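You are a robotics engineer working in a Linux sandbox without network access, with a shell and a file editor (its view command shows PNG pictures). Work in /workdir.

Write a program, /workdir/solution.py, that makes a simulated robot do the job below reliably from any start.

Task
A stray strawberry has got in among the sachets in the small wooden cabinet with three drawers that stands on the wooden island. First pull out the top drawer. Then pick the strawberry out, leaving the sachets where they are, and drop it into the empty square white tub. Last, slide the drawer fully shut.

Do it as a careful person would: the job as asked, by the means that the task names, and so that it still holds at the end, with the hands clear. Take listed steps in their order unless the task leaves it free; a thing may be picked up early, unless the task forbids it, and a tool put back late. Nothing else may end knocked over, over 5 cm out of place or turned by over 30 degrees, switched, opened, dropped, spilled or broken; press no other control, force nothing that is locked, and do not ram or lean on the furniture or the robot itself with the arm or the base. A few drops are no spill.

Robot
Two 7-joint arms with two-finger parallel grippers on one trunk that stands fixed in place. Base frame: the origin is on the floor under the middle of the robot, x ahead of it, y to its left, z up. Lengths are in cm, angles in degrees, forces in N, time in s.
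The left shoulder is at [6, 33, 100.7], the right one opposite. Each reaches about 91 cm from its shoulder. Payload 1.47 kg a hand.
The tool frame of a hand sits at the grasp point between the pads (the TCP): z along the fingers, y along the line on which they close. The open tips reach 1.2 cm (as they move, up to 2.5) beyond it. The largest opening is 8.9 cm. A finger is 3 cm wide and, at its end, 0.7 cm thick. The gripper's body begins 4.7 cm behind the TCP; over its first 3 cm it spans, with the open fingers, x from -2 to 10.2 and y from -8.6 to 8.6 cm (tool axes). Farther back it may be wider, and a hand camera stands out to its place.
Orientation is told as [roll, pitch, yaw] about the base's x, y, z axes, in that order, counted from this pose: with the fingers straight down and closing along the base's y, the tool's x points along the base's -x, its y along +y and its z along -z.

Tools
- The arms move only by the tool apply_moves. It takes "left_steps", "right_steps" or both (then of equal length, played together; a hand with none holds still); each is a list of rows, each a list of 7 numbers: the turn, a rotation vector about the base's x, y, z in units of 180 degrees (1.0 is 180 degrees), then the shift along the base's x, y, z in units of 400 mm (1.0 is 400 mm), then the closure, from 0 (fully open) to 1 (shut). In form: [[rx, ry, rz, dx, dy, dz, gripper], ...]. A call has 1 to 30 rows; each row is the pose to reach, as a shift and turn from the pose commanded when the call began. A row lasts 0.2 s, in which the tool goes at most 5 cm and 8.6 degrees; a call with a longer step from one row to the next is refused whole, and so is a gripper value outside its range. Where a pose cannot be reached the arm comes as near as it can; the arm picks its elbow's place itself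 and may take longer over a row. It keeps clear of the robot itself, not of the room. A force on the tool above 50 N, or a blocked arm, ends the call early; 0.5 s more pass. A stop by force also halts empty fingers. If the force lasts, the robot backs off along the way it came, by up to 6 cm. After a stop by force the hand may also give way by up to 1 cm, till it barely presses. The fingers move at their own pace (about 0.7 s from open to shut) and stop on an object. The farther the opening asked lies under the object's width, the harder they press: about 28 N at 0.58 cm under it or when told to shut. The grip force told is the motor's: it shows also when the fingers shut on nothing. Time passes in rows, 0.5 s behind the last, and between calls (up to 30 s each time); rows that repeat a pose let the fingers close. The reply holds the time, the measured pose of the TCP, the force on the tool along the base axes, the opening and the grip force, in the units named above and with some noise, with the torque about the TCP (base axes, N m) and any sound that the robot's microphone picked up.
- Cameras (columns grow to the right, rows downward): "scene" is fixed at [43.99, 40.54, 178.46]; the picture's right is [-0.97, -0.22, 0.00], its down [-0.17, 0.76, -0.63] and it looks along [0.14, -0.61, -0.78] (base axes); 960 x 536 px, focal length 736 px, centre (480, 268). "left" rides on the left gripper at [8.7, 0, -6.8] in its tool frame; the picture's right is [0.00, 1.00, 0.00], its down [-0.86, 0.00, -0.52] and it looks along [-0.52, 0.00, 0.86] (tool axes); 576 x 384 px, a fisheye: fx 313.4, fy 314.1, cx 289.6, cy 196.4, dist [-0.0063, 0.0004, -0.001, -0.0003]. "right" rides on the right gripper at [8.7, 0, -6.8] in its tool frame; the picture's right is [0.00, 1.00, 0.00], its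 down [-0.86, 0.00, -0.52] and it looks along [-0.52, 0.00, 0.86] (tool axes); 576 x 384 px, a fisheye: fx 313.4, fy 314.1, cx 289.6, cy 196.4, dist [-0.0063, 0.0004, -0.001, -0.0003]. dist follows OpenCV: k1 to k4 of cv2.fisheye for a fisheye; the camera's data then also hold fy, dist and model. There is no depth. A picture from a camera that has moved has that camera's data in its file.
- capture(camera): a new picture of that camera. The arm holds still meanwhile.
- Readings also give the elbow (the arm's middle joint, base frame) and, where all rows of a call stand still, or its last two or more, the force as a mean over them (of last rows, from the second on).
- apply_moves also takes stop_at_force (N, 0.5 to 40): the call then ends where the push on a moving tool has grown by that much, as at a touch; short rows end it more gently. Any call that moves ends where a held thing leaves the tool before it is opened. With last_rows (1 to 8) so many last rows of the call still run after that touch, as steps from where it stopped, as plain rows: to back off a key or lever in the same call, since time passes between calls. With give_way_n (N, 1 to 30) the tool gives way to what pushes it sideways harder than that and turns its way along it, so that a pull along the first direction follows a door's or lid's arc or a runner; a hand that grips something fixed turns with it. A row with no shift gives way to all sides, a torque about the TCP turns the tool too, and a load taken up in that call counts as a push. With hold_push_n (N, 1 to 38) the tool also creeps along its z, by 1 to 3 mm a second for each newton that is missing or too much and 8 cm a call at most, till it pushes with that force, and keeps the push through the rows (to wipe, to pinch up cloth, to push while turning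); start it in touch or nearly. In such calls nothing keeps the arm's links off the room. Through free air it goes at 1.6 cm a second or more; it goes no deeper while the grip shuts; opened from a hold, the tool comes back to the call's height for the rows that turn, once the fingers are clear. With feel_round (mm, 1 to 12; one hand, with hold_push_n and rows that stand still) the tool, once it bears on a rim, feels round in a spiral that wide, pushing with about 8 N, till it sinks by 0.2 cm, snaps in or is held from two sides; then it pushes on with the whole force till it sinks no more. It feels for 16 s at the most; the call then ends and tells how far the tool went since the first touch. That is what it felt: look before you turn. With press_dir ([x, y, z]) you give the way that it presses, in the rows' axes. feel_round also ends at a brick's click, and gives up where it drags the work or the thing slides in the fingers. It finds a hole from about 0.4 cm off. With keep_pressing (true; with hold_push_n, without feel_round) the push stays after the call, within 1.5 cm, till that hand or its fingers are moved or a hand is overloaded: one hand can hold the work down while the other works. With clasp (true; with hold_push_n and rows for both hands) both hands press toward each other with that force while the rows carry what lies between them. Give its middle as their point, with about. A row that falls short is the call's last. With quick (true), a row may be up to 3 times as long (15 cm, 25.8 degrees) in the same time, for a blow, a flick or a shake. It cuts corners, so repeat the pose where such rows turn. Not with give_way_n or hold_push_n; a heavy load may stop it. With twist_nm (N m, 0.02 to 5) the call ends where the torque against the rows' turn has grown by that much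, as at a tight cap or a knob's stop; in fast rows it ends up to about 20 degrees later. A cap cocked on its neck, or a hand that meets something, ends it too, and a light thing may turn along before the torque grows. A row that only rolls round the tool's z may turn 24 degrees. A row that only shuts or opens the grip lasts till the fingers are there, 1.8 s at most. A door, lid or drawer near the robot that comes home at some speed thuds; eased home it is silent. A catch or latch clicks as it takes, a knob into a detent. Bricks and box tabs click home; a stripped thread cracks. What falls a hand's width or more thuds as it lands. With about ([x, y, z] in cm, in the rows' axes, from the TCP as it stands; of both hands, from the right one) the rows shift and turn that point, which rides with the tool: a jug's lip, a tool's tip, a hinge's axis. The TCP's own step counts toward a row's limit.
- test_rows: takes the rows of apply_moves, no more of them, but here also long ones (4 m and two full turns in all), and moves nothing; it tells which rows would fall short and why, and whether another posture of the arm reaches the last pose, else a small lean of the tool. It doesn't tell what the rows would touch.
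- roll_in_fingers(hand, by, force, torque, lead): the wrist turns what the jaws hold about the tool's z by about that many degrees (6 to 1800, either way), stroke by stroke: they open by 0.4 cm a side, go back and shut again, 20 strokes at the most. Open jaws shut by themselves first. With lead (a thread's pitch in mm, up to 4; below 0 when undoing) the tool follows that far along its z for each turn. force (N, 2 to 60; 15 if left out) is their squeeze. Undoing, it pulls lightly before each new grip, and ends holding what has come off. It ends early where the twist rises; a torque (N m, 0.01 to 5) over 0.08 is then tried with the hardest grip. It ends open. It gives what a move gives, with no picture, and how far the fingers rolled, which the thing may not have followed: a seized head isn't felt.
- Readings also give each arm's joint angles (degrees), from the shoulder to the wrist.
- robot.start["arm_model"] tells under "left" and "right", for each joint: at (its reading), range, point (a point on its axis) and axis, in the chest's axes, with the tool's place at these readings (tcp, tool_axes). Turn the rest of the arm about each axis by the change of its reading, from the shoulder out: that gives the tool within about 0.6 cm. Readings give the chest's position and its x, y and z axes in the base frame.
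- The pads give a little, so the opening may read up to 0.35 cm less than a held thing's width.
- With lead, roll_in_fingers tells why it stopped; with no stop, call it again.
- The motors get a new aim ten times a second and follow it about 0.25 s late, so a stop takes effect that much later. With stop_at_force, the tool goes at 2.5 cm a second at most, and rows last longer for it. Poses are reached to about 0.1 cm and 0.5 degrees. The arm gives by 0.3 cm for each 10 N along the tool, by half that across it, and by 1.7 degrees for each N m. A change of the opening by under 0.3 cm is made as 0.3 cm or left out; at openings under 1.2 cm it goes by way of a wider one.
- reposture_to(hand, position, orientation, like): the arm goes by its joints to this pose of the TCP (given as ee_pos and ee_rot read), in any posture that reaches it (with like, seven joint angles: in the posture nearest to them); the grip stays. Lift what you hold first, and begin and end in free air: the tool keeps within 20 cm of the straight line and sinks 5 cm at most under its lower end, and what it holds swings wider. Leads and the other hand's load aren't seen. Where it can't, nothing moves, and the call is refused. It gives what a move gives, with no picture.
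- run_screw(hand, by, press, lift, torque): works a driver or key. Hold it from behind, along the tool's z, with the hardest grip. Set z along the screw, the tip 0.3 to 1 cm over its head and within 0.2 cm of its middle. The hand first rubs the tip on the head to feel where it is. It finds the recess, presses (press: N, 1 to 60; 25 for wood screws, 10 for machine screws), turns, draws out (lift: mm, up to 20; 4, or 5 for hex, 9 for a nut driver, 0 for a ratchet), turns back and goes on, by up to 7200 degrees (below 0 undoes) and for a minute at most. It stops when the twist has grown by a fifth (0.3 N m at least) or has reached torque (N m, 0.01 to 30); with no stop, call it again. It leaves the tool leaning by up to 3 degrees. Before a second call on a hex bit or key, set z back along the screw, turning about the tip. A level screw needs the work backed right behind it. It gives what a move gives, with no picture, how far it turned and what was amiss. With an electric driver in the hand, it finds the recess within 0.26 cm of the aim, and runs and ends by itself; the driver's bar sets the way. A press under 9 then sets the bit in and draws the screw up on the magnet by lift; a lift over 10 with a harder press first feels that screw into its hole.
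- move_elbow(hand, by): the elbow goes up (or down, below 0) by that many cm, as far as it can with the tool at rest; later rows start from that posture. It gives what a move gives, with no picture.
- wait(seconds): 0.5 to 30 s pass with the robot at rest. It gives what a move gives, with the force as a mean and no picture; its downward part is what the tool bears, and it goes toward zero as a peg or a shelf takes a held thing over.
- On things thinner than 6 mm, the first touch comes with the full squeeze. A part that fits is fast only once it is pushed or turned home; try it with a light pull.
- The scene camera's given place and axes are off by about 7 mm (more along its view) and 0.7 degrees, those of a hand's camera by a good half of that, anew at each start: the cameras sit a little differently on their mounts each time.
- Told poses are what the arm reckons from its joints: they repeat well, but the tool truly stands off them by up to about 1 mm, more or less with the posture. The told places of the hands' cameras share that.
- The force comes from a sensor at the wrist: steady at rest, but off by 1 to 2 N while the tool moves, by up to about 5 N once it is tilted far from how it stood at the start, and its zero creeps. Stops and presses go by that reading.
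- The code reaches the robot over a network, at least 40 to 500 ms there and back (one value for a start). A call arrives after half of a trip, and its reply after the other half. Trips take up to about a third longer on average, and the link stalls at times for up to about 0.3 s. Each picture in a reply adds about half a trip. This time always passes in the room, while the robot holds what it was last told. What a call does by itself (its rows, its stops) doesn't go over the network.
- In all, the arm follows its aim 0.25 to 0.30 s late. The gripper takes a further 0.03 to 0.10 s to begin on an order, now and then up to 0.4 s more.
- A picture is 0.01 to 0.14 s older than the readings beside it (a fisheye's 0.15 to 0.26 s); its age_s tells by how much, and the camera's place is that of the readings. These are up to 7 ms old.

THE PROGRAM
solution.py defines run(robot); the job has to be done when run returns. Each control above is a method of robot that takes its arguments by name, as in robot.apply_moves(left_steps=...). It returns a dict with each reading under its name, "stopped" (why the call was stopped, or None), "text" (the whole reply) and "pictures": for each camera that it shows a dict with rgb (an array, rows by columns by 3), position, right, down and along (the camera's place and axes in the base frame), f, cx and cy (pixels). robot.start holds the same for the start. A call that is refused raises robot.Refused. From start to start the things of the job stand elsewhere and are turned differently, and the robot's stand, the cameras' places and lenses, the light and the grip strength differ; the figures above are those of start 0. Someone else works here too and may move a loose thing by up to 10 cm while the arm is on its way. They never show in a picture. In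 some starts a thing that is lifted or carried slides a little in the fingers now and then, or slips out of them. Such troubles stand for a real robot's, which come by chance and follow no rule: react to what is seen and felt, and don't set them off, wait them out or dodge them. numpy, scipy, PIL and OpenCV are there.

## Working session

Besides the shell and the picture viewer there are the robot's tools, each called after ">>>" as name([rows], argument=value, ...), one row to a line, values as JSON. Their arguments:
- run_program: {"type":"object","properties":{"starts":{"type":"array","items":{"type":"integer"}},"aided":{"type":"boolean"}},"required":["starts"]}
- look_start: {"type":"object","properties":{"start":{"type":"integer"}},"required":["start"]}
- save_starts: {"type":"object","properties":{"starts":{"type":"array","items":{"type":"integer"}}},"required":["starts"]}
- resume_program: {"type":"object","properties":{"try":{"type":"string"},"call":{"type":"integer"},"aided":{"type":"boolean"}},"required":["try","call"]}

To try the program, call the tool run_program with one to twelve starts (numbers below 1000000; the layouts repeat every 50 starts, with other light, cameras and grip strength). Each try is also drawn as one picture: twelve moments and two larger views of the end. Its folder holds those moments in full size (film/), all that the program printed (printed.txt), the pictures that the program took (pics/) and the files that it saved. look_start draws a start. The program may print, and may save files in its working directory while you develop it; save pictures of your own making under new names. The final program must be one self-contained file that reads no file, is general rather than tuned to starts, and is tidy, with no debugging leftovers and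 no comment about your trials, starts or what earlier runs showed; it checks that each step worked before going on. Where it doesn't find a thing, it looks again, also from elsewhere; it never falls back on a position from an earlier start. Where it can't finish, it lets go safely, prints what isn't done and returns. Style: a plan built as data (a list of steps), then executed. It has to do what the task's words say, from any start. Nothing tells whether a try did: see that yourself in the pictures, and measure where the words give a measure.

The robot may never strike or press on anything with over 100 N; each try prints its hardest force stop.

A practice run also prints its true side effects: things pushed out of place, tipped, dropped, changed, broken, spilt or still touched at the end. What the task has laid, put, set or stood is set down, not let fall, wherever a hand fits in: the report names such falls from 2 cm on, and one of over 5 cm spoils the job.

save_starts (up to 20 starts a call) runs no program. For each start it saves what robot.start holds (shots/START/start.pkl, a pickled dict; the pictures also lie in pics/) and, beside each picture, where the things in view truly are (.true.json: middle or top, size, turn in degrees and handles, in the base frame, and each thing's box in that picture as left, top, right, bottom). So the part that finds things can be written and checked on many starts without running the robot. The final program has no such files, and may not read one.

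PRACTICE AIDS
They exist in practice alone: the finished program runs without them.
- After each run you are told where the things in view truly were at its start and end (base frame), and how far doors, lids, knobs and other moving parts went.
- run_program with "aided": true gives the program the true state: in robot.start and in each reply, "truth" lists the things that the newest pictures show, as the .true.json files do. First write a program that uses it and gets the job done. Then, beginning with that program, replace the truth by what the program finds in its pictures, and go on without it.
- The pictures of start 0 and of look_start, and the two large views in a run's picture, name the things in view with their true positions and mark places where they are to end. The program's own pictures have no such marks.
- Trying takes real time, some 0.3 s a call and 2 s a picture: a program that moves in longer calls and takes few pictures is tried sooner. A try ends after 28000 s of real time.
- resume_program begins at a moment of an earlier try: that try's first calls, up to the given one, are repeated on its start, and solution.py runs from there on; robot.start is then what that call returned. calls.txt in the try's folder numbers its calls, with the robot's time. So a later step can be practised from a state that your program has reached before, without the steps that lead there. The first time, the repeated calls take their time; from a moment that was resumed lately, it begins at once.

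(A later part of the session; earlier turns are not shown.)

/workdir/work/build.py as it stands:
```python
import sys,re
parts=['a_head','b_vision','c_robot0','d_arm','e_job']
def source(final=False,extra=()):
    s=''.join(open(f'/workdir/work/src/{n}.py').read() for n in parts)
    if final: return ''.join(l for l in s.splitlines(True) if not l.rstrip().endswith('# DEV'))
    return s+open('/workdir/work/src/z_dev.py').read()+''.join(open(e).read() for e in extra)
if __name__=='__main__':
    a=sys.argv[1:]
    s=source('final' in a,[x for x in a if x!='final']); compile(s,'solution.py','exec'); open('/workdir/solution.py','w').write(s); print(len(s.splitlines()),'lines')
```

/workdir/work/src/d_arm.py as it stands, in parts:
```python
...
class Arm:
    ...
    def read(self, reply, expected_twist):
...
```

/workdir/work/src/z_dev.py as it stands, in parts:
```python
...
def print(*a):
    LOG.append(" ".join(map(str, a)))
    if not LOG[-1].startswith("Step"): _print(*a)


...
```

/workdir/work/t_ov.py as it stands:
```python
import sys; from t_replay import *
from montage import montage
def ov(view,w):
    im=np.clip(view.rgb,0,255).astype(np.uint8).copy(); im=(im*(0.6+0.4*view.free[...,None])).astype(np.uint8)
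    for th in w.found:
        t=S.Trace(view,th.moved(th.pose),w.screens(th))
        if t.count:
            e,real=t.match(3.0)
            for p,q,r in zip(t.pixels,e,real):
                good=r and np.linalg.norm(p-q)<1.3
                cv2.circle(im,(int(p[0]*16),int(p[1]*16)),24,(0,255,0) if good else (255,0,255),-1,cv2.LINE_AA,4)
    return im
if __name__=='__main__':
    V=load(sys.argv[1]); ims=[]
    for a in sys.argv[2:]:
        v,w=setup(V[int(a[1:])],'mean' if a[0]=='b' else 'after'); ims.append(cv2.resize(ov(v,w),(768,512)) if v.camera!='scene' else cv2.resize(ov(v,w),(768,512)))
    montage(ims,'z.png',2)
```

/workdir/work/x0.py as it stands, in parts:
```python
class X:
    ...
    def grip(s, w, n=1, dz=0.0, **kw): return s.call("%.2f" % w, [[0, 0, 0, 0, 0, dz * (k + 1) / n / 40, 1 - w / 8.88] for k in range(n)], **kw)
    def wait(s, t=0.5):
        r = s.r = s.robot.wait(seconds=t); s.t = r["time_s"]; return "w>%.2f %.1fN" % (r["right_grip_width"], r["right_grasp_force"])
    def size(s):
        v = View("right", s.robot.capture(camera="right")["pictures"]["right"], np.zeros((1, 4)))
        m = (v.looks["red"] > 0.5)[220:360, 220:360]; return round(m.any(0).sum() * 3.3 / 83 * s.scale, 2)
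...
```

View /workdir/runs/019_start25/film.png

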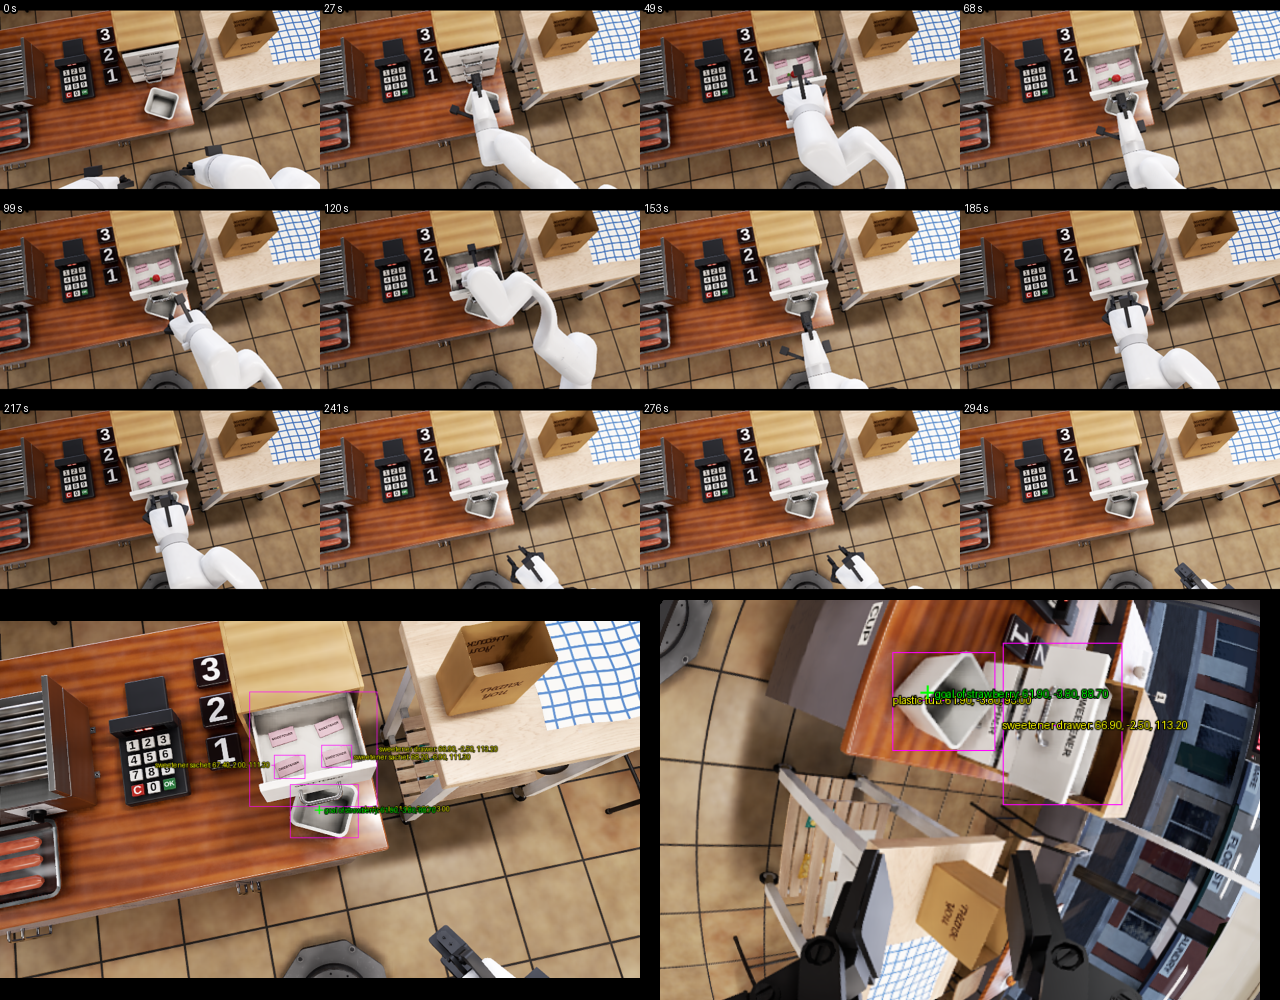

